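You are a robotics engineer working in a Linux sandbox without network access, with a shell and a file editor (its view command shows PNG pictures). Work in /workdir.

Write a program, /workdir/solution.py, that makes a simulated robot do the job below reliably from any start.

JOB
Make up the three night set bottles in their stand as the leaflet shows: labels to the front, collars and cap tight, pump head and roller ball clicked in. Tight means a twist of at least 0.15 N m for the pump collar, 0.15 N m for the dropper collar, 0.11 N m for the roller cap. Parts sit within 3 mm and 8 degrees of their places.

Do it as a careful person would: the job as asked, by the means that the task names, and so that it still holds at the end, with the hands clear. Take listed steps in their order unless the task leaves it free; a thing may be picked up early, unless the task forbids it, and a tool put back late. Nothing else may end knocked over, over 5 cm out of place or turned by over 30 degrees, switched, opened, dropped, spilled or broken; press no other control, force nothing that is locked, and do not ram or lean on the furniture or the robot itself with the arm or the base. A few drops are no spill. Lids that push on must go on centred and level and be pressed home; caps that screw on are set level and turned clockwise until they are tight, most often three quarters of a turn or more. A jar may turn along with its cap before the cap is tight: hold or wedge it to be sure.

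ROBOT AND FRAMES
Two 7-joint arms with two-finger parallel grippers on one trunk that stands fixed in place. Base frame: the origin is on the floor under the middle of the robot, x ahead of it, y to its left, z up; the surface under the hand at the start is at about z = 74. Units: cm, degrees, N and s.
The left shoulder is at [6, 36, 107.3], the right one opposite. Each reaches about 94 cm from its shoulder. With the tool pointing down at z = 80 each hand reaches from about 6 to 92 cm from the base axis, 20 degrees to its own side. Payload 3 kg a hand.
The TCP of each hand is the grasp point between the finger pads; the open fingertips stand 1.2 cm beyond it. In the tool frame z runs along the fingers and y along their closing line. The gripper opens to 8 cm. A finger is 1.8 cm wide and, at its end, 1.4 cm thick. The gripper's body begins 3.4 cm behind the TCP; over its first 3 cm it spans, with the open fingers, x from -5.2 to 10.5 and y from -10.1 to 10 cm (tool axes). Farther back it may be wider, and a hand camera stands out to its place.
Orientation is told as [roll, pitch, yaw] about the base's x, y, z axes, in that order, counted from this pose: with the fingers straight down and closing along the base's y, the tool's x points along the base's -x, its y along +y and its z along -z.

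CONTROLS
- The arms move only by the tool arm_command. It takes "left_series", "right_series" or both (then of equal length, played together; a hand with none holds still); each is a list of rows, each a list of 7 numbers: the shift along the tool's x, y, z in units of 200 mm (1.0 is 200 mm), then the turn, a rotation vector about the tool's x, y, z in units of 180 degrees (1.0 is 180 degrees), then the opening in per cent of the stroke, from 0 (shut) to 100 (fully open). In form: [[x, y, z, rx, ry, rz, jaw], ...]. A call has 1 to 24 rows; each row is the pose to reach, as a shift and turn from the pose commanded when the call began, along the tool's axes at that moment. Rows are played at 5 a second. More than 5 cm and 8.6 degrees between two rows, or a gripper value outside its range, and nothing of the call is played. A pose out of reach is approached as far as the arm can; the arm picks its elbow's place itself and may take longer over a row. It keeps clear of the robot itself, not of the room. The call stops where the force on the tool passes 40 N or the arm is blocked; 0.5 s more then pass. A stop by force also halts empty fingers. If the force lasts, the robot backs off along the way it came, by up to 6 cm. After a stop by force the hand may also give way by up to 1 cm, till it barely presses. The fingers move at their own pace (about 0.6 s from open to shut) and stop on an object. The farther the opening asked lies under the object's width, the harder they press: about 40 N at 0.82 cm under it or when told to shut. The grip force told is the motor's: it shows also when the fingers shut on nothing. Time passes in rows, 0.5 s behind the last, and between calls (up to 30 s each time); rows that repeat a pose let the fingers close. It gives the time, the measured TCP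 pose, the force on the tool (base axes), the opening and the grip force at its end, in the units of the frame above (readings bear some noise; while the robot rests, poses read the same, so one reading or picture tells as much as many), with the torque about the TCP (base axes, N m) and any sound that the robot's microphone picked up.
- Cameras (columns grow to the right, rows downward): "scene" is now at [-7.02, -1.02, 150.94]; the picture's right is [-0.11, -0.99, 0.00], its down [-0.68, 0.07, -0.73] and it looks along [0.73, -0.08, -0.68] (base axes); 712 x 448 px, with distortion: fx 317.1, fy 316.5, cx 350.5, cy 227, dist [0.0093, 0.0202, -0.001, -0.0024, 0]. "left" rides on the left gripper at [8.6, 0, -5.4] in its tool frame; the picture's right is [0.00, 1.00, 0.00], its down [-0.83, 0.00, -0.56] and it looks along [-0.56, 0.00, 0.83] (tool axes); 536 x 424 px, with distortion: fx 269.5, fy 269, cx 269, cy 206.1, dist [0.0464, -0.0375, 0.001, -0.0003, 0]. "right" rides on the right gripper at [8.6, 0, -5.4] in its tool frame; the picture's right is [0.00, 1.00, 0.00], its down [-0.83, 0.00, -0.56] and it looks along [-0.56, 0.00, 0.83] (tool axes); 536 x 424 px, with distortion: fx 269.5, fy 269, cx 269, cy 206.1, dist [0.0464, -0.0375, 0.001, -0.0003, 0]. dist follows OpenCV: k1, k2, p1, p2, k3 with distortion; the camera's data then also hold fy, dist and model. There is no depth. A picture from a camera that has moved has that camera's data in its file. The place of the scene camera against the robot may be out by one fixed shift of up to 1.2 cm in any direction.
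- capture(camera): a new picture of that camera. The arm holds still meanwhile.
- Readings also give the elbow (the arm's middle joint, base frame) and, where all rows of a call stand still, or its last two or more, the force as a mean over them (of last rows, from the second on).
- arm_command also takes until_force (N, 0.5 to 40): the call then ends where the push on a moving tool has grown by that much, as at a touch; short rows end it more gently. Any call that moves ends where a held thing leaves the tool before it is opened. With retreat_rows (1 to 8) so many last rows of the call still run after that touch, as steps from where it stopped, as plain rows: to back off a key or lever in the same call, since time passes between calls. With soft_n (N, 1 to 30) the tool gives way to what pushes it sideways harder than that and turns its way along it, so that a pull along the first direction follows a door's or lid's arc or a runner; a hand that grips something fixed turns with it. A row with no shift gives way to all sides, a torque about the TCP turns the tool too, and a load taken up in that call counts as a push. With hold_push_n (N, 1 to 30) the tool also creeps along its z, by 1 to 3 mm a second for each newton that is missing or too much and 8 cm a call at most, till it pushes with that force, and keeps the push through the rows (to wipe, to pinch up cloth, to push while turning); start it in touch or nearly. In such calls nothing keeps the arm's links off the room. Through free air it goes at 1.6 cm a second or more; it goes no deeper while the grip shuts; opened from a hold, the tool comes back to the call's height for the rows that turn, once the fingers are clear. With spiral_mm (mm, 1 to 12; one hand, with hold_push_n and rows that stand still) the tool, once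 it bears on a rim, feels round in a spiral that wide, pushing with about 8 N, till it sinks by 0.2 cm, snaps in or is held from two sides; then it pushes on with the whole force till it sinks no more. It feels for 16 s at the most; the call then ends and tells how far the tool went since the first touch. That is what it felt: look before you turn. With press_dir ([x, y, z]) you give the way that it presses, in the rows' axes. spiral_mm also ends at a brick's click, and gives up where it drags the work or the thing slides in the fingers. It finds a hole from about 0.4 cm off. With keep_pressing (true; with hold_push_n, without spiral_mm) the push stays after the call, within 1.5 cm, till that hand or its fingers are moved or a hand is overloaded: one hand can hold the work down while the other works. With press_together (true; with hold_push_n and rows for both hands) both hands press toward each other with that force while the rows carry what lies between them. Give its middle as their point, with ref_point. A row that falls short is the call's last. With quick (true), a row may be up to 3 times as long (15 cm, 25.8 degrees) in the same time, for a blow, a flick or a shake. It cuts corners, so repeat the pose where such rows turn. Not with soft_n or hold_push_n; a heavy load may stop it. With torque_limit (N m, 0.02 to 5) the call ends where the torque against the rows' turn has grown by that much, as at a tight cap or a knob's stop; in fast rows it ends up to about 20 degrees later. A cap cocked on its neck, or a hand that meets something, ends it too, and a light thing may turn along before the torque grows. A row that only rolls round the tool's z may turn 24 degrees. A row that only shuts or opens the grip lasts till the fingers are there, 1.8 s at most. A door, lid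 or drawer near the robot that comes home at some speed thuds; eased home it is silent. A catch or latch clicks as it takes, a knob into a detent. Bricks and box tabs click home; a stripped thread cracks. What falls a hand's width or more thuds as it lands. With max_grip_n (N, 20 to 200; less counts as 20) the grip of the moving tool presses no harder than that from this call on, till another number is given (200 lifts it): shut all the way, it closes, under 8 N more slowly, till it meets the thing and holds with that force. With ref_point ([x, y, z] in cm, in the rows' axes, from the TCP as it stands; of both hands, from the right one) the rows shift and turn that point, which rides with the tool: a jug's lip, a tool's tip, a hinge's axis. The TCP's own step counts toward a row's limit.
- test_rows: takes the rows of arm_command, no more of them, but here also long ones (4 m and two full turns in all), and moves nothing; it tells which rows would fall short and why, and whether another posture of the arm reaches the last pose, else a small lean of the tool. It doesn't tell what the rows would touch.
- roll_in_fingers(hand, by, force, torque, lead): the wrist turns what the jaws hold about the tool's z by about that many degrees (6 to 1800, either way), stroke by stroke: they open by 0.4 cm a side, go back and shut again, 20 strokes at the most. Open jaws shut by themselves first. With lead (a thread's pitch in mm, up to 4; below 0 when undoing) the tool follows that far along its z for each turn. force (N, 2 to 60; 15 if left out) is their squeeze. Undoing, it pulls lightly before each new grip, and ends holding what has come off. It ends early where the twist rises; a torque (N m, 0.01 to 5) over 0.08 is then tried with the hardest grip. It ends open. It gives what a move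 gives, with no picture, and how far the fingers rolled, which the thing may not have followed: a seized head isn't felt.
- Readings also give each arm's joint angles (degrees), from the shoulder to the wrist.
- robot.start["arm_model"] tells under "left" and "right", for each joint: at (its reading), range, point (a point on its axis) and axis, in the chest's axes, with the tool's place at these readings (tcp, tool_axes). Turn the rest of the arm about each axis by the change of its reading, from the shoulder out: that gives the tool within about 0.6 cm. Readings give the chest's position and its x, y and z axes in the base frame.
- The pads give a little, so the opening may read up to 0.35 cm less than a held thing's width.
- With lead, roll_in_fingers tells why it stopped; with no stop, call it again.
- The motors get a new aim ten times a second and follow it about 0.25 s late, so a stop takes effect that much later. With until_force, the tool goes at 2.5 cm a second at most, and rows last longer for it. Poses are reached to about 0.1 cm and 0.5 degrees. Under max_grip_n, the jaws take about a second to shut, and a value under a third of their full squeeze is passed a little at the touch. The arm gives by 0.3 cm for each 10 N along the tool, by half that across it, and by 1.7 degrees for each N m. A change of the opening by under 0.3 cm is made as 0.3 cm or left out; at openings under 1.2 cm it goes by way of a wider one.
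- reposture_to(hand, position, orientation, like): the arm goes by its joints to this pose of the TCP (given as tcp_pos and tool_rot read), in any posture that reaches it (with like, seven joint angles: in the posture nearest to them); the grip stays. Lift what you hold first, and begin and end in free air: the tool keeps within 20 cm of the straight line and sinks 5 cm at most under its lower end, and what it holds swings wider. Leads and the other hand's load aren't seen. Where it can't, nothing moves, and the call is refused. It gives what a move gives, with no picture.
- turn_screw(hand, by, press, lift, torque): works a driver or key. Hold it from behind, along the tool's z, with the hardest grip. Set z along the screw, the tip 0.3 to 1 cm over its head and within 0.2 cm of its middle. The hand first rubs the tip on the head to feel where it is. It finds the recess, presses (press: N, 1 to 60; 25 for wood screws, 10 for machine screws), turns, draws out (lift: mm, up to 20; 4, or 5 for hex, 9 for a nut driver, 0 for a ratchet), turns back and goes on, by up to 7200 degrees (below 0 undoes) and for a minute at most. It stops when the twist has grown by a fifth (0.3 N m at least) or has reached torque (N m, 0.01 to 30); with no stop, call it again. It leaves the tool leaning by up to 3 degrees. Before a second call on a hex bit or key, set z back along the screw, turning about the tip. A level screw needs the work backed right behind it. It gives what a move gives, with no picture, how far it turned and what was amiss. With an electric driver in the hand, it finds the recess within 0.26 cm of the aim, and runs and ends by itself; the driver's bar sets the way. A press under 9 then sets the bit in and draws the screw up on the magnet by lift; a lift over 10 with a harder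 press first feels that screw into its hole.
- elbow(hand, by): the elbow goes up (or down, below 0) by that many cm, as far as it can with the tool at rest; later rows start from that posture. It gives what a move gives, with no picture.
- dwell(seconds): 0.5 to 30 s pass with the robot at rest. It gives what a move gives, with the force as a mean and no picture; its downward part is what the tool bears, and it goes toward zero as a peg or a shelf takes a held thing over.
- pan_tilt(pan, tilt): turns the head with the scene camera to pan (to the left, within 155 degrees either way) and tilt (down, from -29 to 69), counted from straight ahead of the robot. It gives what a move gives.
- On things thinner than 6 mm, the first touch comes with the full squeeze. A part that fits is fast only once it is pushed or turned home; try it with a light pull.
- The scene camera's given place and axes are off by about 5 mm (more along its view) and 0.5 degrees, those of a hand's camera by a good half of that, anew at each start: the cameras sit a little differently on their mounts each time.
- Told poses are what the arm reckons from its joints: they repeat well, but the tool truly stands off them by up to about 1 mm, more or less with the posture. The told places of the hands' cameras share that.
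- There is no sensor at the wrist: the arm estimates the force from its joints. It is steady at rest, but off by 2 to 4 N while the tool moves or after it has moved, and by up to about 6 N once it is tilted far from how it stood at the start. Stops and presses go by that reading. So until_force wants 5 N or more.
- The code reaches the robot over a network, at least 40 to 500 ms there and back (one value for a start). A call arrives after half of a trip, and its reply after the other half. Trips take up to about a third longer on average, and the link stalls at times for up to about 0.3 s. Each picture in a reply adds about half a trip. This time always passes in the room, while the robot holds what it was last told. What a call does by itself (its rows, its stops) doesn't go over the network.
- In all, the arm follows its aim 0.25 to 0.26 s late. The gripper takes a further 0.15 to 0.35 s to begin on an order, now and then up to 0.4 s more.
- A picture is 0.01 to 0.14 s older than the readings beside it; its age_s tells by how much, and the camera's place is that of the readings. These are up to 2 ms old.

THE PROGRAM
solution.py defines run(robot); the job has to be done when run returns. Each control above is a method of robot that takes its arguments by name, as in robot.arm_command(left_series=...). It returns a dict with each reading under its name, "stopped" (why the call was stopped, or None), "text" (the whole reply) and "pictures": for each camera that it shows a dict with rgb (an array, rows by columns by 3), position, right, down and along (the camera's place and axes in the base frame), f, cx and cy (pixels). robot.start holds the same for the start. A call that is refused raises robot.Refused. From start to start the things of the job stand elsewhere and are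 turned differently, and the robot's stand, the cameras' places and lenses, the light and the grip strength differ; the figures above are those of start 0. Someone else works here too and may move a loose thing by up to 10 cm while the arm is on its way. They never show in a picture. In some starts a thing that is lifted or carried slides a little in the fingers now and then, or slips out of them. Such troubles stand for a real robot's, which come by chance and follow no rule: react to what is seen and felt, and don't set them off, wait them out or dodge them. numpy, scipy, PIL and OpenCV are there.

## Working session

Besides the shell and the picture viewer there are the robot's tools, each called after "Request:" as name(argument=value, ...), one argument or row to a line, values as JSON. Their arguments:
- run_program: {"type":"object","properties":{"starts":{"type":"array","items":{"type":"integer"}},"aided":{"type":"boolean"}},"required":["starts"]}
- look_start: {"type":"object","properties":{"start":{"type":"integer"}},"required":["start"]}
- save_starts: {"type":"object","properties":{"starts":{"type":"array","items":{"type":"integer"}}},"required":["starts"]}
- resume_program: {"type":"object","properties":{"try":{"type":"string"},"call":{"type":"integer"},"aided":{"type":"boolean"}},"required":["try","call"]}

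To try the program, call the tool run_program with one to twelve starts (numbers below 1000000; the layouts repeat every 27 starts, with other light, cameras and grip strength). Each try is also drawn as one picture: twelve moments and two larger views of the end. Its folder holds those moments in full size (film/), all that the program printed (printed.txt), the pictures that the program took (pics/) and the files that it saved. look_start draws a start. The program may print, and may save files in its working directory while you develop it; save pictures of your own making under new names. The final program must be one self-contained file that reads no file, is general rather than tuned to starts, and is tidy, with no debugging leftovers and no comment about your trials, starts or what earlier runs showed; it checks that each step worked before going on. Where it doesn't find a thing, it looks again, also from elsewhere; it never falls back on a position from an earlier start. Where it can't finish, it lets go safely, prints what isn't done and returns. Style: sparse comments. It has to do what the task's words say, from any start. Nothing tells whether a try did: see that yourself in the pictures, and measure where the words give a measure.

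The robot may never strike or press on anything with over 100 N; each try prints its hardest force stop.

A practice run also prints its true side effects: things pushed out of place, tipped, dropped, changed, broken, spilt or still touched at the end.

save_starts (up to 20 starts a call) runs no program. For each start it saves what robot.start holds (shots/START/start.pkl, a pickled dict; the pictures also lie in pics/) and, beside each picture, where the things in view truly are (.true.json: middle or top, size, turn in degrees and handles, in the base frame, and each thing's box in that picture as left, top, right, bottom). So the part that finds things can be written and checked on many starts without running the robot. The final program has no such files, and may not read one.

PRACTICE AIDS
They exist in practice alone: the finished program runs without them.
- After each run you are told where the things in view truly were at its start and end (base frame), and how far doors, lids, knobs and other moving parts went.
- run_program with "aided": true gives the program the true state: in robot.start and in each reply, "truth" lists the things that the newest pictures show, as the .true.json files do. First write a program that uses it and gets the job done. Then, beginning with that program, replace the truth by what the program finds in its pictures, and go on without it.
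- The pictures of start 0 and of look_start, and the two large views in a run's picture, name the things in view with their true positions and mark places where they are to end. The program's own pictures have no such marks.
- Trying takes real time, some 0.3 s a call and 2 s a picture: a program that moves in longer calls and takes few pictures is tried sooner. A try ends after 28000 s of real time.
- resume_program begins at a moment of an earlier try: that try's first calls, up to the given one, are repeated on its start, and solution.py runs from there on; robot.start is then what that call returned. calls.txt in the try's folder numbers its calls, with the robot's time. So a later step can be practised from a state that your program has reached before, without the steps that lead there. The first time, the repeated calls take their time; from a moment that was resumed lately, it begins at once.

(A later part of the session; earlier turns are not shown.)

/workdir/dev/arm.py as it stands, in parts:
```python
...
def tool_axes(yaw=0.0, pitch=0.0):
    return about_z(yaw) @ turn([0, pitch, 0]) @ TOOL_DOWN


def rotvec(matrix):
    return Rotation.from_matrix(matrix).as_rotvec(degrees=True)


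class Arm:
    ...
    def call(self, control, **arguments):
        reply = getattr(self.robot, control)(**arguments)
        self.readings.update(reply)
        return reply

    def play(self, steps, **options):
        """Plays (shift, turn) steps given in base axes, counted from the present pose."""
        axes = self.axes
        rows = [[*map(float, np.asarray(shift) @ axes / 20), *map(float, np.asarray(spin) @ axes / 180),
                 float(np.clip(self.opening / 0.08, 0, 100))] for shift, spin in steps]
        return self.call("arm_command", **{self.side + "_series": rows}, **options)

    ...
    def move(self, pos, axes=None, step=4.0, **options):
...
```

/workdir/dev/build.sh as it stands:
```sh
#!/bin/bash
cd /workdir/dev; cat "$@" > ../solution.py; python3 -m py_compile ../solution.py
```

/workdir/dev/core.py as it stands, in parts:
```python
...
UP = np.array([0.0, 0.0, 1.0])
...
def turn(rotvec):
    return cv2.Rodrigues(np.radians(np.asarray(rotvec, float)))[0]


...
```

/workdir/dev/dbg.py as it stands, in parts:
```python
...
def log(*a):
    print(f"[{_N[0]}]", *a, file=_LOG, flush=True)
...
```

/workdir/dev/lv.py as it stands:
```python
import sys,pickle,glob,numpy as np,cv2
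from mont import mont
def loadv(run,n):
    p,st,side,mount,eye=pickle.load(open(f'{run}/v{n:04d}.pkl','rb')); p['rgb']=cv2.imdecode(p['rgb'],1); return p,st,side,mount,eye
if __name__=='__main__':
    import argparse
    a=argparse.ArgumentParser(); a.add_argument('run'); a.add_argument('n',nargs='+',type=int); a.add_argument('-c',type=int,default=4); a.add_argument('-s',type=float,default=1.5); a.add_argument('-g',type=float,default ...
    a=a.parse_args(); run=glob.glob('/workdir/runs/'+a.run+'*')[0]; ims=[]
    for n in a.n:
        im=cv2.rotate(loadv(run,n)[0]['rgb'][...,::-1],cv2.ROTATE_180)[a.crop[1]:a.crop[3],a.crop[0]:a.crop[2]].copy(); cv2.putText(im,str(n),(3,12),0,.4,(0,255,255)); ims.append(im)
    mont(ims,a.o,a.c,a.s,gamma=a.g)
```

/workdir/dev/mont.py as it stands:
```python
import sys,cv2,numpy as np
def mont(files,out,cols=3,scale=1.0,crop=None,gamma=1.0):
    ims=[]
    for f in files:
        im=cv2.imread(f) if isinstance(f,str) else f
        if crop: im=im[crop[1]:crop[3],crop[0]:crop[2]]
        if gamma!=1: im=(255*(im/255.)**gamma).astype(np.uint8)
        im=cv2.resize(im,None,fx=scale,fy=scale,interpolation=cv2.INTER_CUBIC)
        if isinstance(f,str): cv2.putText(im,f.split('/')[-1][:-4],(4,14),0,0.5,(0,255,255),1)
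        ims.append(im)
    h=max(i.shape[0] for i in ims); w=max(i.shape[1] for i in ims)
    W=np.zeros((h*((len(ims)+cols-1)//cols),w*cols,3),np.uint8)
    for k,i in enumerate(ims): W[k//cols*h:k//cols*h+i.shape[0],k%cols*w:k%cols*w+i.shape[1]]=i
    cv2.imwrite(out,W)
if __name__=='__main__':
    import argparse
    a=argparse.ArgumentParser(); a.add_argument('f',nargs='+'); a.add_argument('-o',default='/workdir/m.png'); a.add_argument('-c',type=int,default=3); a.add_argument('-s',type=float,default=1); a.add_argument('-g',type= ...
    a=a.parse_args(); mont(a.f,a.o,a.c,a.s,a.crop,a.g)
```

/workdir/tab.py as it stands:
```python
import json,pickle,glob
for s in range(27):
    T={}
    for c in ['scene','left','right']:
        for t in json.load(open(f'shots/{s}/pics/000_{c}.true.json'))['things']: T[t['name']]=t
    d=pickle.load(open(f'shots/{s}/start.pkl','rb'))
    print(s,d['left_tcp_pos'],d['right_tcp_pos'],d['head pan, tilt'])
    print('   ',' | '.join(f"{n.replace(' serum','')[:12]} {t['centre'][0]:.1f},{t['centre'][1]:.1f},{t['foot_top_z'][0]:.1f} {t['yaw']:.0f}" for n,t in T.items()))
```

View /workdir/start0/pics/000_scene.png

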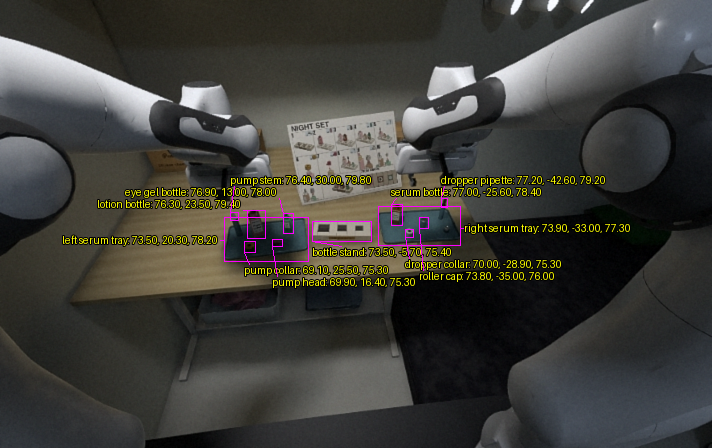

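```bash
cd /workdir && cat runs/009_start16/log.txt | sed -n '/PICK pump stem/,$p' | cut -c1-330 | head -70; ls shots/0 shots/0/pics; python3 tab.py | head -30
```

```text
[121] PICK pump stem share 0.45203977823257446 [76.59  35.821 82.544] d [ 0.09  -0.179 -0.088] -90.00000000000006
[122]   198s l arm_1  p[76.6  35.82 93.09] r[-0.2, 0.0, 0.1] F[0.9, -0.7, -0.3] Tz-0.01 g2.81/0.0
[123]   199s l arm_5  p[76.61 35.81 84.03] r[0.1, -0.1, 0.0] F[0.7, -0.9, 1.9] Tz-0.06 g2.81/0.1
[124]   202s l arm_4 {'max_grip_n': 20} p[76.61 35.82 84.  ] r[0.1, -0.1, 0.0] F[-0.1, -0.7, 0.7] Tz-0.08 g1.12/17.8
[125]   203s l arm_4  p[76.6  35.82 85.96] r[0.1, 0.0, 0.0] F[-1.2, -1.2, -1.6] Tz-0.11 g1.12/18.4
[126]   205s l arm_5  p[76.51 35.88 96.01] r[0.1, 0.0, 0.0] F[0.2, -0.5, -2.1] Tz-0.06 g1.12/17.7
[127]   capture left
[127] HELD pump stem [0.022 0.008 1.486] [0.022 0.    1.456] seen [ 0.032 -0.001  1.423] [ 0.308  0.305 -0.   ] 0.2707016170024872 gap 1.12
[128]   208s l arm_13  p[71.78  6.74 95.92] r[0.3, -0.6, -0.2] F[0.3, -1.3, -0.1] Tz-0.06 g1.12/18.7
[129]   209s l arm_1  p[71.76  6.82 95.2 ] r[0.7, -0.5, 0.1] F[0.7, 0.4, -0.2] Tz-0.08 g1.12/18.0
[130]   211s l arm_3  p[71.77  6.76 94.56] r[0.6, -0.5, 0.1] F[-1.1, 0.4, -0.5] Tz-0.14 g1.12/17.9
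[130] settle 0.019503850717981427
[131]   215s l arm_18 {'until_force': 6} p[71.82  6.74 87.54] r[0.6, -0.5, 0.1] F[-0.6, 1.5, 1.0] Tz0.01 g1.12/17.6
[132]   217s l arm_15 {'until_force': 6} p[71.93  6.72 87.42] r[0.6, -0.5, 0.1] F[1.2, 0.4, 0.0] Tz-0.01 g1.12/18.1 stopped in row 7 (left hand): the force on the tool changed by as much as was asked; the commanded pose now lies on the row's line, as far along as the tool got
[132] PUT stem [ 0.137 -0.063  0.869]
[133]   219s l arm_3  p[71.81  6.73 87.39] r[0.6, -0.5, 0.1] F[0.0, 0.0, -0.7] Tz0.01 g2.99/0.2
[134]   220s l arm_4  p[71.81  6.77 91.38] r[0.6, -0.5, 0.1] F[-0.6, -0.3, -2.8] Tz-0.12 g2.99/0.1
[135]   capture left
[135] {'name': 'pump stem', 'centre': [72.0, 6.6, 83.1], 'size': [2.3, 2.3, 10.4], 'yaw': -88.0, 'tilt': 2, 'foot_top_z': [77.9, 88.4]}
[136]   222s l arm_2  p[71.79  6.75 95.01] r[0.6, -0.5, 0.1] F[0.0, -0.9, -1.2] Tz-0.14 g7.99/0.0
[137]   224s l arm_11  p[68.64 31.29 89.57] r[-0.1, 0.1, 60.0] F[-0.3, -1.6, -2.4] Tz-0.06 g7.99/0.1
[138]   capture left
[139]   228s l arm_11  p[68.27 31.88 89.51] r[0.3, 0.0, -0.1] F[-0.3, -0.6, -2.6] Tz-0.09 g7.99/0.0
[140]   capture left
[140] PICK pump collar share 0.6215490102767944 [68.964 31.8   74.546] d [-0.036 -0.1   -0.086] -90.00000000000013
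[141]   229s l arm_1  p[69.   31.77 89.54] r[-0.2, 0.1, 0.0] F[-2.8, -0.2, -2.5] Tz-0.11 g4.75/0.2
[142]   232s l arm_7  p[68.99 31.85 76.24] r[-0.2, 0.1, 0.0] F[1.0, -2.4, 0.2] Tz0.08 g4.75/0.0
[143]   233s l arm_2  p[68.98 31.83 76.26] r[-0.2, 0.1, 0.0] F[0.9, -2.1, 0.0] Tz0.11 g4.75/0.1
[144]   234s l arm_2  p[68.97 31.83 76.26] r[-0.2, 0.1, 0.0] F[1.0, -2.1, 0.1] Tz0.12 g4.75/0.1
[145]   235s l arm_2  p[68.97 31.84 76.26] r[-0.2, 0.1, 0.0] F[0.9, -2.1, 0.0] Tz0.11 g4.75/0.1
[146]   236s l arm_2  p[68.97 31.72 76.25] r[-0.2, 0.1, 0.0] F[1.3, -2.1, 0.3] Tz0.06 g4.75/0.1
[147]   237s l arm_2  p[68.95 31.84 76.24] r[-0.2, 0.1, 0.0] F[0.9, -1.9, -0.6] Tz0.03 g4.75/0.1
[148]   238s l arm_2  p[68.95 31.84 76.23] r[-0.2, 0.1, 0.0] F[0.9, -1.9, -0.6] Tz0.04 g4.75/0.1
[149]   239s l arm_2  p[68.94 31.74 76.25] r[-0.2, 0.1, 0.0] F[1.6, -2.2, -0.8] Tz0.03 g4.75/0.1
[150]   240s l arm_2  p[68.95 31.87 76.24] r[-0.2, 0.1, 0.0] F[1.8, -1.2, -1.1] Tz0.01 g4.75/0.0
[151]   241s l arm_2  p[68.95 31.74 76.26] r[-0.2, 0.1, 0.0] F[2.5, -0.9, -1.8] Tz0.05 g4.75/0.0
[152]   242s l arm_2  p[68.96 31.85 76.23] r[-0.2, 0.1, 0.0] F[2.1, -0.4, -1.8] Tz0.07 g4.75/0.1
[153]   245s l arm_4 {'max_grip_n': 20} p[68.95 31.78 76.26] r[0.1, 0.1, 0.0] F[1.7, -0.3, -0.1] Tz0.04 g3.17/17.7
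[154]   247s l arm_4  p[68.96 31.83 78.22] r[0.1, 0.1, 0.0] F[0.2, -0.1, -1.6] Tz0.08 g3.17/17.5
[155]   249s l arm_8  p[68.99 31.84 96.03] r[0.1, 0.1, 0.0] F[-1.6, 0.3, -2.3] Tz-0.01 g3.17/17.1
[156]   capture left
[156] HELD pump collar [-0.007 -0.044  1.684] [-0.017  0.     1.714] seen [-0.101 -0.143  1.671] [ 0.05  -1.515  0.   ] 0.3083780109882355 gap 3.17
[157]   252s l arm_11  p[71.78  6.88 96.02] r[-0.1, 1.7, 0.2] F[-1.5, -0.6, -0.4] Tz-0.1 g3.17/17.2
[158]   254s l arm_4  p[71.67  6.96 90.22] r[0.4, 1.2, 0.2] F[0.3, -1.4, 0.8] Tz-0.12 g3.17/17.1
[159]   255s l arm_3  p[71.68  6.95 89.57] r[0.4, 1.3, 0.2] F[1.1, -2.0, 0.7] Tz-0.09 g3.17/17.2
[160]   256s l arm_2  p[71.69  6.95 89.57] r[0.4, 1.8, -0.3] F[0.0, -0.9, -0.8] Tz-0.02 g3.17/16.7
[161]   257s l arm_2  p[71.78  6.94 89.61] r[0.4, 1.8, 0.2] F[-1.5, -0.9, -0.2] Tz-0.11 g3.17/17.2
[162]   258s l arm_2  p[71.78  6.95 89.6 ] r[0.4, 1.8, 0.2] F[-1.5, -1.0, -0.2] Tz-0.11 g3.17/16.9
[163]   259s l arm_2  p[71.78  6.95 89.61] r[0.4, 1.8, 0.2] F[-1.5, -0.9, -0.2] Tz-0.11 g3.17/17.2
[164]   260s l arm_2  p[71.66  6.93 89.6 ] r[0.4, 1.8, 0.2] F[-0.2, -1.3, -1.2] Tz-0.08 g3.17/17.4
[165]   262s l arm_2  p[71.66  6.93 89.59] r[0.4, 1.8, 0.2] F[-0.2, -1.3, -1.2] Tz-0.08 g3.17/17.2
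[166]   263s l arm_2  p[71.76  6.95 89.6 ] r[0.4, 1.8, 0.2] F[-0.6, -1.3, -2.2] Tz-0.05 g3.17/17.6
[167]   264s l arm_2  p[71.76  6.95 89.61] r[0.4, 1.8, 0.2] F[-0.6, -1.3, -2.3] Tz-0.05 g3.17/16.9
[168]   265s l arm_2  p[71.76  6.95 89.61] r[0.4, 1.8, 0.2] F[-0.6, -1.2, -2.2] Tz-0.07 g3.17/17.8
[169]   266s l arm_2  p[71.66  6.84 89.63] r[0.4, 1.8, 0.2] F[0.2, -1.2, -2.6] Tz-0.05 g3.17/16.9
[169] settle 0.11030403665878682
[170]   269s l arm_10 {'until_force': 6} p[71.68  6.84 87.74] r[0.3, 1.6, 0.2] F[0.1, -0.2, 2.3] Tz0.07 g3.17/17.3
[171]   capture left
[172]   271s l arm_22 {'until_force': 6} p[71.75  6.81 87.74] r[0.2, 1.4, 0.2] F[-1.6, -1.8, 1.3] Tz0.02 g3.17/17.0 stopped in row 6 (left hand): the force on the tool changed by as much as was asked; the commanded pose now lies on the row's line, as far along as the tool got
[172] PUT collar [ 0.036 -0.125  0.939]
[173]   capture left
[173] {'name': 'pump collar', 'centre': [71.8, 6.8, 86.8], 'size': [3.2, 3.2, 1.8], 'yaw': -90.0, 'tilt': 1, 'foot_top_z': [85.8, 87.7]}
[174]   291s l roll0 {'hand': 'left', 'by': 360, 'force': 15, 'torque': 0.2, 'lead': 3} p[71.69  6.87 87.27] r[-0.4, -1.5, 180.0] F[1.2, -0.9, -0.6] Tz-0.08 g4.82/0.0 fingers rolled: 360.0 strokes: 3
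[175]   capture left
[175] {'name': 'pump collar', 'centre': [71.9, 6.6, 85.4], 'size': [3.2, 3.2, 1.8], 'yaw': -109.0, 'tilt': 2, 'foot_top_z': [84.4, 86.4]}
[176]   333s l roll0 {'hand': 'left', 'by': 360, 'force': 15, 'torque': 0.2, 'lead': 3} p[71.81  6.88 87.17] r[-0.1, -1.7, 179.6] F[-0.3, -0.8, -2.5] Tz-0.18 g4.64/0.1 fingers rolled: 360.0 strokes: 3
[177]   capture left
[177] {'name': 'pump collar', 'centre': [71.9, 6.6, 85.4], 'size': [3.2, 3.2, 1.8], 'yaw': -111.0, 'tilt': 2, 'foot_top_z': [84.4, 86.4]}
[178]   362s l roll0 {'hand': 'left', 'by': 360, 'force': 15, 'torque': 0.2, 'lead': 3} p[71.88  6.83 87.25] r[-0.1, -1.5, 179.3] F[1.0, -0.3, -1.8] Tz0.03 g4.72/0.0 fingers rolled: 360.0 strokes: 3
[179]   capture left
shots/0:
pics
start.pkl

shots/0/pics:
000_left.json
000_left.png
000_left.true.json
000_right.json
000_right.png
000_right.true.json
000_scene.json
000_scene.png
000_scene.true.json
0 [63.98, 22.71, 100.8] [60.14, -28.7, 103.93] [-6.2, 42.9]
    bottle stand 73.5,-5.7,74.0 -97 | lotion bottl 76.3,23.5,74.4 -72 | serum bottle 77.0,-25.6,74.4 -111 | eye gel bott 76.9,13.0,74.4 -98 | pump stem 76.4,30.0,74.6 -86 | dropper pipe 77.2,-42.6,74.6 -91 | pump collar 69.1,25.5,74.4 -86 | pump head 69.9,16.4,74.4 -16 | dropper coll 70.0,-28.9,74.4 -91 | roller ball 70.2,-42.4,74.6 -91 | roller cap 73.8,-35.0,74.4 -91 | left tray 73.5,20.3,74.0 -86 | right tray 73.9,-33.0,74.0 -91
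1 [61.86, 17.72, 107.98] [49.67, -23.84, 99.79] [-1.8, 41.7]
    bottle stand 75.2,-6.1,74.0 -91 | lotion bottl 76.0,24.5,74.4 -76 | serum bottle 79.9,-27.3,74.4 -122 | eye gel bott 76.0,14.0,74.4 -102 | pump stem 76.5,31.0,74.6 -90 | pump collar 69.0,27.0,74.4 -90 | pump head 69.2,17.8,74.4 -20 | dropper coll 72.3,-29.3,74.4 -102 | roller ball 70.0,-42.6,74.6 -102 | roller cap 75.0,-36.0,74.4 -102 | left tray 73.0,21.5,74.0 -90 | right tray 75.4,-34.0,74.0 -102
2 [44.77, 29.67, 105.8] [59.6, -16.99, 101.27] [4.8, 39.4]
    bottle stand 77.3,10.1,74.0 -94 | lotion bottl 81.0,39.5,74.4 -76 | serum bottle 80.6,-11.7,74.4 -108 | eye gel bott 81.0,29.0,74.4 -102 | pump stem 81.5,46.0,74.6 -90 | dropper pipe 81.6,-28.7,74.6 -88 | pump collar 74.0,42.0,74.4 -90 | pump head 74.3,32.8,74.4 -20 | dropper coll 73.7,-15.4,74.4 -88 | roller ball 74.6,-28.9,74.6 -88 | roller cap 77.9,-21.3,74.4 -88 | right tray 77.8,-19.3,74.0 -88
3 [50.7, 30.81, 100.54] [52.26, -22.67, 103.97] [6.0, 41.1]
    bottle stand 72.9,4.2,74.0 -94 | lotion bottl 76.0,34.5,74.4 -76 | serum bottle 77.2,-14.7,74.4 -104 | eye gel bott 76.0,24.0,74.4 -102 | pump stem 76.5,41.0,74.6 -90 | dropper pipe 79.5,-31.5,74.6 -84 | pump collar 69.0,37.0,74.4 -90 | pump head 69.2,27.8,74.4 -20 | dropper coll 70.6,-18.9,74.4 -84 | roller ball 72.6,-32.3,74.6 -84 | roller cap 75.2,-24.5,74.4 -84 | left tray 73.0,31.5,74.0 -90 | right tray 75.0,-22.5,74.0 -84
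4 [61.72, 15.28, 108.41] [48.01, -25.78, 107.96] [-3.3, 42.4]
    bottle stand 73.7,-6.0,74.0 -92 | lotion bottl 77.2,22.6,74.4 -80 | serum bottle 76.4,-25.7,74.4 -110 | eye gel bott 76.5,12.1,74.4 -106 | pump stem 78.2,29.0,74.6 -94 | dropper pipe 76.9,-42.7,74.6 -90 | pump collar 70.4,25.6,74.4 -94 | pump head 70.0,16.4,74.4 -24 | dropper coll 69.4,-29.2,74.4 -90 | roller ball 69.9,-42.7,74.6 -90 | roller cap 73.4,-35.2,74.4 -90 | left tray 74.0,19.8,74.0 -94 | right tray 73.4,-33.2,74.0 -90
5 [58.0, 28.44, 99.93] [59.66, -26.81, 101.33] [4.9, 41.1]
    bottle stand 73.5,4.0,74.0 -88 | lotion bottl 77.5,33.8,74.4 -82 | serum bottle 77.1,-13.9,74.4 -108 | eye gel bott 76.4,23.4,74.4 -108 | pump stem 78.6,40.2,74.6 -96 | dropper pipe 78.2,-30.9,74.6 -88 | pump collar 70.8,37.0,74.4 -96 | pump head 70.1,27.8,74.4 -26 | dropper coll 70.2,-17.7,74.4 -88 | roller ball 71.2,-31.1,74.6 -88 | roller cap 74.4,-23.5,74.4 -88 | left tray 74.2,31.1,74.0 -96 | right tray 74.3,-21.5,74.0 -88
6 [56.0, 14.6, 107.09] [56.79, -23.15, 104.07] [0.7, 39.9]
    bottle stand 78.5,-5.5,74.0 -84 | lotion bottl 81.0,24.5,74.4 -76 | serum bottle 82.8,-24.9,74.4 -118 | eye gel bott 81.0,14.0,74.4 -102 | pump stem 81.5,31.0,74.6 -90 | dropper pipe 81.1,-41.8,74.6 -98 | pump collar 74.0,27.0,74.4 -90 | pump head 74.3,17.8,74.4 -20 | dropper coll 75.4,-27.4,74.4 -98 | roller ball 74.1,-40.9,74.6 -98 | roller cap 78.6,-33.9,74.4 -98 | right tray 78.9,-31.9,74.0 -98 | left tray 78.0,21.5,74.0 -90
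7 [55.69, 19.8, 105.65] [49.9, -33.32, 103.48] [-6.2, 42.8]
    bottle stand 80.0,-10.0,74.0 -90 | lotion bottl 82.1,19.4,74.4 -77 | serum bottle 81.3,-30.2,74.4 -100 | eye gel bott 81.9,8.9,74.4 -103 | pump stem 82.7,25.9,74.6 -91 | dropper pipe 84.8,-46.8,74.6 -80 | pump collar 75.1,22.1,74.4 -91 | pump head 75.2,12.9,74.4 -21 | dropper coll 75.0,-34.8,74.4 -80 | roller ball 77.9,-48.0,74.6 -80 | roller cap 80.0,-40.0,74.4 -80 | left tray 79.0,16.5,74.0 -91 | right tray 79.7,-38.1,74.0 -80
8 [64.99, 22.45, 109.56] [62.08, -28.8, 98.69] [-5.6, 43.8]
    bottle stand 75.0,-5.0,74.0 -90 | lotion bottl 76.7,24.4,74.4 -79 | serum bottle 77.2,-27.5,74.4 -112 | eye gel bott 76.2,13.9,74.4 -105 | pump stem 77.5,30.8,74.6 -93 | dropper pipe 77.2,-44.5,74.6 -92 | pump collar 69.8,27.2,74.4 -93 | pump head 69.6,18.0,74.4 -23 | dropper coll 70.1,-30.8,74.4 -92 | roller ball 70.2,-44.3,74.6 -92 | roller cap 73.9,-36.9,74.4 -92 | right tray 74.0,-34.9,74.0 -92 | left tray 73.5,21.5,74.0 -93
9 [64.77, 17.75, 104.96] [62.7, -29.6, 108.36] [-3.4, 42.5]
    bottle stand 74.7,-5.7,74.0 -92 | lotion bottl 81.0,24.5,74.4 -76 | serum bottle 81.5,-26.2,74.4 -113 | eye gel bott 81.0,14.0,74.4 -102 | pump stem 81.5,31.0,74.6 -90 | dropper pipe 81.2,-43.2,74.6 -93 | pump collar 74.0,27.0,74.4 -90 | pump head 74.3,17.8,74.4 -20 | dropper coll 74.4,-29.4,74.4 -93 | roller ball 74.2,-42.9,74.6 -93 | roller cap 78.1,-35.6,74.4 -93 | left tray 78.0,21.5,74.0 -90 | right tray 78.2,-33.6,74.0 -93
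10 [56.43, 22.99, 107.54] [34.44, -66.83, 101.78] [-1.2, 40.8]
    bottle stand 76.4,-4.9,74.0 -101 | lotion bottl 81.0,24.5,74.4 -76 | serum bottle 83.0,-25.3,74.4 -111 | eye gel bott 81.0,14.0,74.4 -102 | pump stem 81.5,31.0,74.6 -90 | dropper pipe 83.1,-42.3,74.6 -91 | pump collar 74.0,27.0,74.4 -90 | pump head 74.2,17.8,74.4 -20 | dropper coll 75.9,-28.7,74.4 -91 | roller cap 79.8,-34.7,74.4 -91 | left tray 78.0,21.5,74.0 -90
11 [46.64, 27.45, 104.23] [54.34, -25.13, 107.43] [-0.9, 33.0]
    bottle stand 78.2,4.2,74.0 -86 | lotion bottl 81.0,34.5,74.4 -76 | serum bottle 80.8,-14.3,74.4 -109 | eye gel bott 81.0,24.0,74.4 -102 | pump stem 81.5,41.0,74.6 -90 | dropper pipe 81.5,-31.3,74.6 -89 | pump collar 74.0,37.0,74.4 -90 | pump head 74.2,27.8,74.4 -20 | dropper coll 73.9,-17.9,74.4 -89 | roller ball 74.5,-31.4,74.6 -89 | roller cap 77.9,-23.8,74.4 -89 | right tray 77.9,-21.8,74.0 -89 | left tray 78.0,31.5,74.0 -90
12 [55.02, 30.46, 103.49] [59.25, -16.58, 107.22] [3.2, 41.7]
    bottle stand 75.0,5.0,74.0 -90 | lotion bottl 76.0,34.5,74.4 -76 | serum bottle 78.6,-15.3,74.4 -113 | eye gel bott 76.0,24.0,74.4 -102 | pump stem 76.5,41.0,74.6 -90 | dropper pipe 78.4,-32.3,74.6 -93 | pump collar 69.0,37.0,74.4 -90 | pump head 69.3,27.8,74.4 -20 | dropper coll 71.5,-18.5,74.4 -93 | roller ball 71.4,-32.0,74.6 -93 | roller cap 75.2,-24.7,74.4 -93 | left tray 73.0,31.5,74.0 -90 | right tray 75.3,-22.7,74.0 -93
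13 [52.44, 20.84, 102.67] [38.19, -62.95, 98.86] [-4.7, 34.0]
    bottle stand 72.2,5.5,74.0 -86 | lotion bottl 76.0,34.5,74.4 -76 | serum bottle 75.9,-15.3,74.4 -97 | eye gel bott 76.0,24.0,74.4 -102 | pump stem 76.5,41.0,74.6 -90 | dropper pipe 80.3,-31.7,74.6 -77 | pump collar 69.0,37.0,74.4 -90 | pump head 69.3,27.8,74.4 -20 | dropper coll 69.9,-20.3,74.4 -77 | roller ball 73.5,-33.3,74.6 -77 | roller cap 75.2,-25.2,74.4 -77 | left tray 73.0,31.5,74.0 -90
14 [49.74, 18.82, 98.73] [60.07, -33.87, 104.81] [-5.7, 43.1]
    bottle stand 72.0,-9.2,74.0 -91 | lotion bottl 76.0,19.5,74.4 -76 | serum bottle 79.0,-29.2,74.4 -116 | eye gel bott 76.0,9.0,74.4 -102 | pump stem 76.5,26.0,74.6 -90 | dropper pipe 77.8,-46.2,74.6 -96 | pump collar 69.0,22.0,74.4 -90 | pump head 69.2,12.8,74.4 -20 | dropper coll 71.7,-32.0,74.4 -96 | roller ball 70.8,-45.5,74.6 -96 | roller cap 75.1,-38.4,74.4 -96 | left tray 73.0,16.5,74.0 -90 | right tray 75.3,-36.4,74.0 -96
```

```bash
cd /workdir/dev && python3 lv.py 009 127 135 171 175 -c 4 -s 2.2 --crop 190 100 350 400 -g 0.6; ls /workdir/runs/009_start16 /workdir/runs/009_start16/film | head -60 | tr '\n' ' '
```

```text
/workdir/runs/009_start16: calls.txt film film.png log.txt pics printed.txt solution.py v0006.pkl v0008.pkl v0010.pkl v0014.pkl v0016.pkl v0018.pkl v0023.pkl v0025.pkl v0041.pkl v0045.pkl v0052.pkl v0057.pkl v0059.pkl v0065.pkl v0069.pkl v0075.pkl v0080.pkl v0082.pkl v0098.pkl v0110.pkl v0116.pkl v0119.pkl v0121.pkl v0127.pkl v0135.pkl v0138.pkl v0140.pkl v0156.pkl v0171.pkl v0173.pkl v0175.pkl v0177.pkl v0179.pkl v0182.pkl  /workdir/runs/009_start16/film: 00_0s.png 01_20s.png 02_44s.png 03_63s.png 04_81s.png 05_106s.png 06_127s.png 07_158s.png 08_186s.png 09_220s.png 10_291s.png 11_366s.png 
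```

View /workdir/m.png

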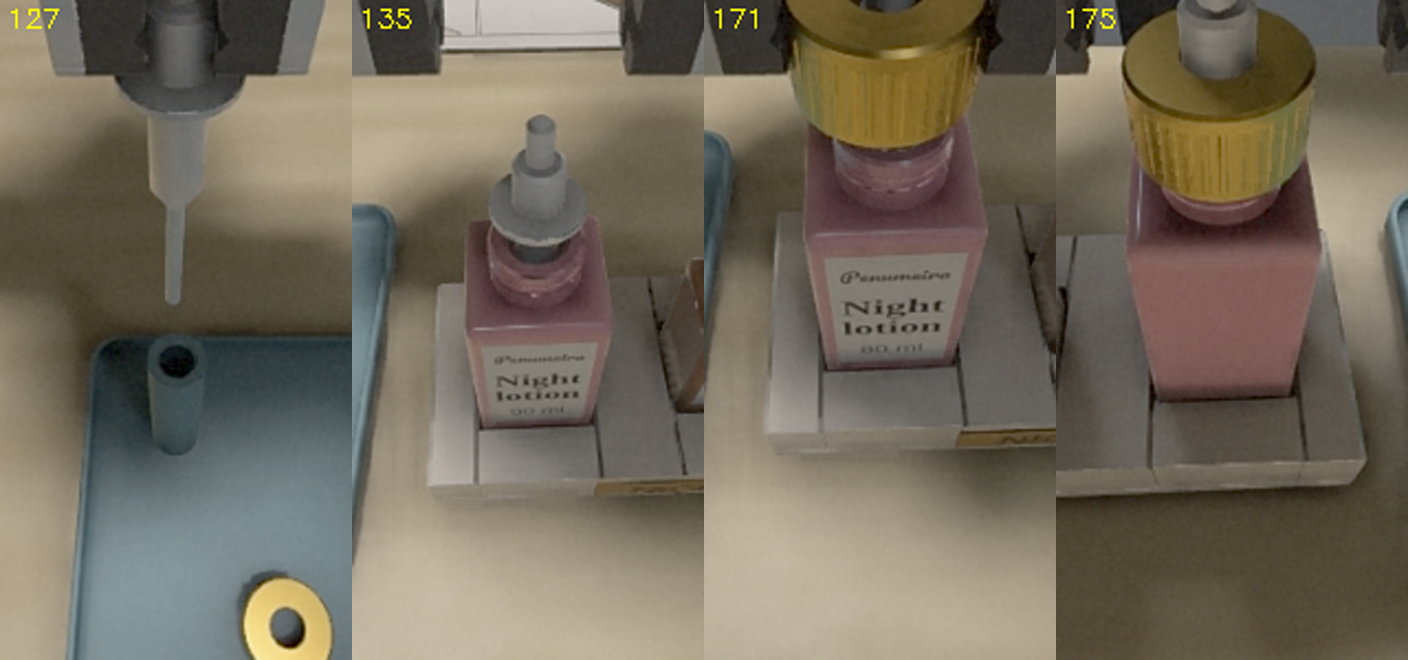

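```bash
cd /workdir/dev && cat > exp2.py <<'EOF'


def run(robot):
    readings = dict(robot.start)
    L, R = Arm(robot, readings, "left"), Arm(robot, readings, "right")
    a = L
    rng = np.random.default_rng(1)
    for yaw in (0, 40):
        a.move([70, 12, 95], tool_axes(yaw))
        a.play([((.4, .4, .4), (2, 2, 2))]); 
        cp, cR = a.pos, a.axes
        def go(steps, tag):
            nonlocal cp, cR
            axes = cR
            rows = [[*map(float, np.asarray(s) @ axes / 20), *map(float, np.asarray(w) @ axes / 180), 100.] for s, w in steps]
            a.call("arm_command", left_series=rows)
            cp = cp + steps[-1][0]; cR = turn(steps[-1][1]) @ cR
            log("E", tag, "step", np.array(steps[-1][0]), np.array(steps[-1][1]), "err", a.pos - cp, rotvec(a.axes @ cR.T).round(1))
        z = np.zeros(3)
        go([((-.4, -.4, -.4), (-2, -2, -2))], "diag")
        for i in range(5): go([((.03, 0, 0), z)], "x")
        for i in range(5): go([((-.03, 0, 0), z)], "x")
        for i in range(4): go([(z, (0, .2, 0))], "p")
        for i in range(6):
            d = rng.uniform(-.05, .05, 3); w = rng.uniform(-.3, .3, 3)
            go([((.4, .4, .4), (2, 2, 2))] * 2 + [(d, w)], "jog")
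        for i in range(3):
            d = rng.uniform(-.05, .05, 3)
            go([((.3, .3, .3), z)] * 2 + [(d, z)], "jogp")
        go([((0, 0, -.2 * (i + 1)), z) for i in range(10)], "down")
        go([((0, 0, -.5 * (i + 1)), z) for i in range(16)], "down")
        go([((0, 0, 2. * (i + 1)), z) for i in range(5)], "up")
    a.move([70, 12, 95], tool_axes(40))
    for lim, st in ((.1, 4), (.06, 4), (.1, 10), (.06, 10)):
        a.play([(z, UP * -st * (i + 1)) for i in range(80 // st)], torque_limit=lim); log("T", lim, st, a.yaw, readings["left_ft_torque"])
        a.move([70, 12, 95], tool_axes(40)); log("T back", readings["left_ft_torque"])
    for i in range(8):
        a.play([(z, UP * -5)]); log("T5", readings["left_ft_torque"])
    for yaw, by in ((40, 36), (0, 60), (-90, 36), (90, 100)):
        a.opening = 8; a.move([70, 12, 95], tool_axes(yaw))
        a.call("roll_in_fingers", hand="left", by=by, torque=.2, lead=2); log("ROLL", yaw, by, a.yaw, readings["left_joint angles"])
EOF
./build.sh core.py shapes.py arm.py calib.py dbg.py exp2.py
```

```text
(no output)
```

Request:
run_program(
  starts=[16],
  aided=true,
)

```text
start 16: the program ran to its end; ended at 136 s after 84 calls; force stops 0; side effects: none; picture: runs/010_start16/film.png
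truly, at the start (base frame, cm): bottle stand middle [72.2, 0.3, 75.4], turned -88.0 degrees; lotion bottle middle [76.0, 29.5, 79.4], turned -76.0 degrees; serum bottle middle [76.1, -20.0, 78.4], turned -103.0 degrees; eye gel bottle middle [76.0, 19.0, 78.0], turned -102.0 degrees; pump stem middle [76.5, 36.0, 79.8], turned -90.0 degrees; dropper pipette middle [78.7, -36.9, 79.2], turned -83.0 degrees; pump collar middle [69.0, 32.0, 75.3], turned -90.0 degrees; pump head middle [69.3, 22.8, 75.3], turned -20.0 degrees; dropper collar middle [69.6, -24.4, 75.3], turned -83.0 degrees; roller ball middle [71.8, -37.7, 75.7], turned -83.0 degrees; roller cap middle [74.3, -29.8, 76.0], turned -83.0 degrees; left serum tray middle [73.0, 26.5, 78.2], turned -90.0 degrees
truly, at the end (base frame, cm): bottle stand middle [72.2, 0.3, 75.4], turned -88.0 degrees; lotion bottle middle [76.0, 29.5, 79.4], turned -76.0 degrees; serum bottle middle [76.1, -20.0, 78.4], turned -103.0 degrees; eye gel bottle middle [76.0, 19.0, 78.0], turned -102.0 degrees; pump stem middle [76.5, 36.0, 79.8], turned -90.0 degrees; dropper pipette middle [78.7, -36.9, 79.2], turned -83.0 degrees; pump collar middle [69.0, 32.0, 75.3], turned -90.0 degrees; pump head middle [69.3, 22.8, 75.3], turned -20.0 degrees; dropper collar middle [69.6, -24.4, 75.3], turned -83.0 degrees; roller ball middle [71.8, -37.7, 75.7], turned -83.0 degrees; roller cap middle [74.3, -29.8, 76.0], turned -83.0 degrees; left serum tray middle [73.0, 26.5, 78.2], turned -90.0 degrees; night set leaflet middle [103.1, -2.4, 87.3], turned -89.0 degrees
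```

```bash
cd /workdir && grep -E "^\[[0-9]+\] (E|T|ROLL)|roll0|stopped" runs/010_start16/log.txt | sed -E 's/ +/ /g' | cut -c1-250
```

```text
[3] E diag step [-0.4 -0.4 -0.4] [-2 -2 -2] err [ 0.05 -0.03 -0.04] [0.3 0.4 0.2]
[4] E x step [0.03 0. 0. ] [0. 0. 0.] err [ 0.04 -0.02 -0.08] [0.3 0.4 0.3]
[5] E x step [0.03 0. 0. ] [0. 0. 0.] err [ 0. -0.02 -0.08] [0.3 0.4 0.3]
[6] E x step [0.03 0. 0. ] [0. 0. 0.] err [-0.03 -0.02 -0.08] [0.3 0.4 0.3]
[7] E x step [0.03 0. 0. ] [0. 0. 0.] err [ 0.05 0.01 -0.1 ] [0.3 0.4 0.3]
[8] E x step [0.03 0. 0. ] [0. 0. 0.] err [ 0.01 0.01 -0.09] [0.3 0.4 0.3]
[9] E x step [-0.03 0. 0. ] [0. 0. 0.] err [ 0.04 0.01 -0.09] [0.3 0.4 0.3]
[10] E x step [-0.03 0. 0. ] [0. 0. 0.] err [ 0.07 0.01 -0.09] [0.3 0.4 0.3]
[11] E x step [-0.03 0. 0. ] [0. 0. 0.] err [ 0.01 0.01 -0.07] [0.3 0.4 0.3]
[12] E x step [-0.03 0. 0. ] [0. 0. 0.] err [ 0.04 0.01 -0.08] [0.3 0.4 0.3]
[13] E x step [-0.03 0. 0. ] [0. 0. 0.] err [ 0.07 0.01 -0.08] [0.3 0.4 0.3]
[14] E p step [0. 0. 0.] [0. 0.2 0. ] err [ 0.07 0.01 -0.08] [0.3 0.2 0.3]
[15] E p step [0. 0. 0.] [0. 0.2 0. ] err [ 0.07 0.01 -0.08] [ 0.3 -0. 0.3]
[16] E p step [0. 0. 0.] [0. 0.2 0. ] err [-0.01 -0.01 -0.07] [0.3 0.3 0.3]
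[17] E p step [0. 0. 0.] [0. 0.2 0. ] err [-0.01 0. -0.09] [0.3 0.1 0.3]
[18] E jog step [ 0.001 0.045 -0.036] [ 0.269 -0.113 -0.046] err [ 0.059 0.005 -0.094] [0.3 0.4 0.4]
[19] E jog step [ 0.033 -0.009 0.005] [-0.283 0.152 0.023] err [ 0.006 0.014 -0.099] [0. 0.3 0.2]
[20] E jog step [-0.017 0.029 -0.02 ] [-0.028 -0.22 -0.058] err [ 0.033 0.025 -0.11 ] [0.1 0.1 0.3]
[21] E jog step [-0.03 -0.024 0.025] [-0.132 -0.009 0.288] err [ 0.003 -0.021 -0.055] [0.3 0.3 0.4]
[22] E jog step [0.046 0.022 0.004] [-0.134 -0.204 0.282] err [ 0.027 0.066 -0.069] [0.2 0.4 0.2]
[23] E jog step [ 0.002 -0.038 0.012] [0.166 0.068 0.25 ] err [-0.025 0.035 -0.131] [0.3 0.5 0.2]
[24] E jogp step [-0.046 0.003 -0.004] [0. 0. 0.] err [ 0.061 0.022 -0.077] [0.3 0.4 0.3]
[25] E jogp step [-0.044 0.014 0.035] [0. 0. 0.] err [ 0.065 0.018 -0.092] [0.3 0.4 0.3]
[26] E jogp step [ 0.009 -0.024 0.034] [0. 0. 0.] err [ 0.025 0.062 -0.076] [0.3 0.4 0.3]
[27] E down step [ 0. 0. -2.] [0. 0. 0.] err [ 0.045 0.042 -0.076] [0.3 0.4 0.3]
[28] E down step [ 0. 0. -8.] [0. 0. 0.] err [-0.015 0.042 -0.036] [0.2 0.4 0.3]
[29] E up step [ 0. 0. 10.] [0. 0. 0.] err [-0.015 0.032 -0.096] [0.2 0.3 0.3]
[32] E diag step [-0.4 -0.4 -0.4] [-2 -2 -2] err [-0.05 -0.05 0.07] [-0.1 -0.1 -0.1]
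[33] E x step [0.03 0. 0. ] [0. 0. 0.] err [-0.07 -0.06 0.06] [-0.1 -0.1 0. ]
[34] E x step [0.03 0. 0. ] [0. 0. 0.] err [-0.1 -0.06 0.06] [-0.1 -0.1 0. ]
[35] E x step [0.03 0. 0. ] [0. 0. 0.] err [ 0. -0.08 0.03] [0. 0. 0.]
[36] E x step [0.03 0. 0. ] [0. 0. 0.] err [-0.03 -0.09 0.06] [-0.1 -0.1 0. ]
[37] E x step [0.03 0. 0. ] [0. 0. 0.] err [-0.06 -0.09 0.05] [-0.1 -0.1 0. ]
[38] E x step [-0.03 0. 0. ] [0. 0. 0.] err [-0.03 -0.09 0.05] [-0.1 -0.1 0. ]
[39] E x step [-0.03 0. 0. ] [0. 0. 0.] err [ 0. -0.09 0.05] [-0.1 -0.1 0. ]
[40] E x step [-0.03 0. 0. ] [0. 0. 0.] err [ 0.03 -0.09 0.05] [-0.1 -0.1 0. ]
[41] E x step [-0.03 0. 0. ] [0. 0. 0.] err [-0.02 -0.08 0.09] [-0.1 -0.1 0. ]
[42] E x step [-0.03 0. 0. ] [0. 0. 0.] err [ 0.01 -0.06 0.07] [-0.1 -0.1 0. ]
[43] E p step [0. 0. 0.] [0. 0.2 0. ] err [ 0.01 -0.07 0.07] [-0.1 -0.3 0. ]
[44] E p step [0. 0. 0.] [0. 0.2 0. ] err [-0.01 -0.06 0.05] [-0. 0.1 -0.1]
[45] E p step [0. 0. 0.] [0. 0.2 0. ] err [-0.01 -0.07 0.08] [-0. -0.1 0. ]
[46] E p step [0. 0. 0.] [0. 0.2 0. ] err [-0.01 -0.07 0.08] [-0. -0.3 0. ]
[47] E jog step [0.001 0.001 0.025] [-0.211 0.192 0.11 ] err [-0.041 -0.061 0.045] [ 0. -0.3 -0.1]
[48] E jog step [ 0.029 -0.031 0.03 ] [-0.185 -0.251 0.213] err [-0.03 -0.07 0.034] [ 0.2 -0. -0.3]
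[49] E jog step [ 0.036 0.038 -0.003] [-0.136 -0.296 0.087] err [-0.026 -0.088 0.047] [ 0.1 -0.3 -0.3]
[50] E jog step [ 0.022 0.034 -0.022] [-0.171 0.084 0.183] err [-0.058 -0.071 0.059] [ 0.3 0. -0.1]
[51] E jog step [ 0.046 -0.035 -0.002] [ 0.237 -0.046 0.054] err [-0.054 -0.047 0.031] [-0.1 -0.1 -0. ]
[52] E jog step [-0.048 0.017 0.042] [0.196 0.231 0.096] err [-0.027 -0.134 0.039] [-0.1 0. -0. ]
[53] E jogp step [-0.025 0.027 -0.029] [0. 0. 0.] err [-0.081 -0.031 0.008] [-0.1 0. -0. ]
[54] E jogp step [ 0.033 -0.044 0.033] [0. 0. 0.] err [-0.044 -0.047 0.045] [-0.1 0. -0. ]
[55] E jogp step [-0.034 -0.012 -0.018] [0. 0. 0.] err [-0.111 -0.044 0.074] [-0.1 0. -0. ]
[56] E down step [ 0. 0. -2.] [0. 0. 0.] err [-0.041 -0.044 0.034] [-0.1 0. -0. ]
[57] E down step [ 0. 0. -8.] [0. 0. 0.] err [ 0.039 -0.104 0.084] [-0.1 0. -0. ]
[58] E up step [ 0. 0. 10.] [0. 0. 0.] err [-0.081 -0.024 -0.016] [-0.1 0. -0. ]
[60] 78s l arm_20 {'torque_limit': 0.1} p[70.05 11.88 95.07] r[0.1, 0.0, -17.7] F[0.1, 0.7, -0.6] Tz0.0 g7.99/0.1 stopped in row 15 (left hand): the torque grew by the amount asked; the commanded pose is now the measured one
[60] T 0.1 4 -17.700000000000003 [-0.04, 0.02, 0.0]
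[61] T back [0.16, -0.01, -0.03]
[62] 82s l arm_20 {'torque_limit': 0.06} p[69.97 11.99 95.05] r[-0.1, -0.1, 35.4] F[0.1, 0.9, -0.3] Tz0.04 g7.99/0.0 stopped in row 3 (left hand): the torque grew by the amount asked; the commanded pose is now the measured one
[62] T 0.06 4 35.39982546698618 [0.05, -0.17, 0.04]
[63] T back [0.2, -0.03, -0.04]
[64] T 0.1 10 -40.2 [0.08, 0.11, -0.03]
[65] T back [0.27, 0.04, 0.04]
[66] T 0.06 10 -39.90087265443585 [0.32, 0.29, -0.04]
[67] T back [0.01, 0.2, -0.15]
[68] T5 [0.04, -0.02, -0.18]
[69] T5 [-0.09, 0.1, -0.08]
[70] T5 [-0.02, 0.08, -0.06]
[71] T5 [0.17, 0.03, 0.02]
[72] T5 [-0.06, -0.09, 0.01]
[73] T5 [0.04, -0.09, -0.01]
[74] T5 [0.1, -0.1, -0.06]
[75] T5 [0.05, 0.08, -0.07]
[77] 108s l roll0 {'hand': 'left', 'by': 36, 'torque': 0.2, 'lead': 2} p[69.96 11.95 94.97] r[-0.1, 0.1, 40.0] F[-0.3, -1.8, -0.8] Tz-0.09 g0.0/20.2 fingers rolled: 0.0 strokes: 0 stopped: the jaws are shut, and hold nothing
[77] ROLL 40 36 40.00017453301381 [22.5, 30.4, -2.3, 93.7, 1.5, 55.9, 59.6]
[79] 115s l roll0 {'hand': 'left', 'by': 60, 'torque': 0.2, 'lead': 2} p[69.98 12. 95.08] r[0.3, -0.2, 0.0] F[1.4, -2.2, -0.6] Tz-0.11 g0.0/16.8 fingers rolled: 0.0 strokes: 0 stopped: the jaws are shut, and hold nothing
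[79] ROLL 0 60 0.001047204994374505 [17.2, 30.4, 4.0, 93.8, -2.9, 55.9, 22.3]
[81] 124s l roll0 {'hand': 'left', 'by': 36, 'torque': 0.2, 'lead': 2} p[70.05 12.08 94.94] r[0.1, 0.0, -90.0] F[0.4, -0.7, -0.5] Tz-0.04 g0.0/9.7 fingers rolled: 0.0 strokes: 0 stopped: the jaws are shut, and hold nothing
[81] ROLL -90 36 -90.0 [4.7, 31.9, 18.9, 93.5, -11.8, 56.5, -62.6]
[84] 136s l roll0 {'hand': 'left', 'by': 100, 'torque': 0.2, 'lead': 2} p[70.05 12.02 95.01] r[-0.2, 0.3, 90.1] F[0.6, 0.1, -0.6] Tz-0.02 g0.0/10.7 fingers rolled: 0.0 strokes: 0 stopped: the jaws are shut, and hold nothing
[84] ROLL 90 100 90.10104719701943 [29.3, 30.8, -10.5, 93.7, 6.7, 55.8, 106.6]
```

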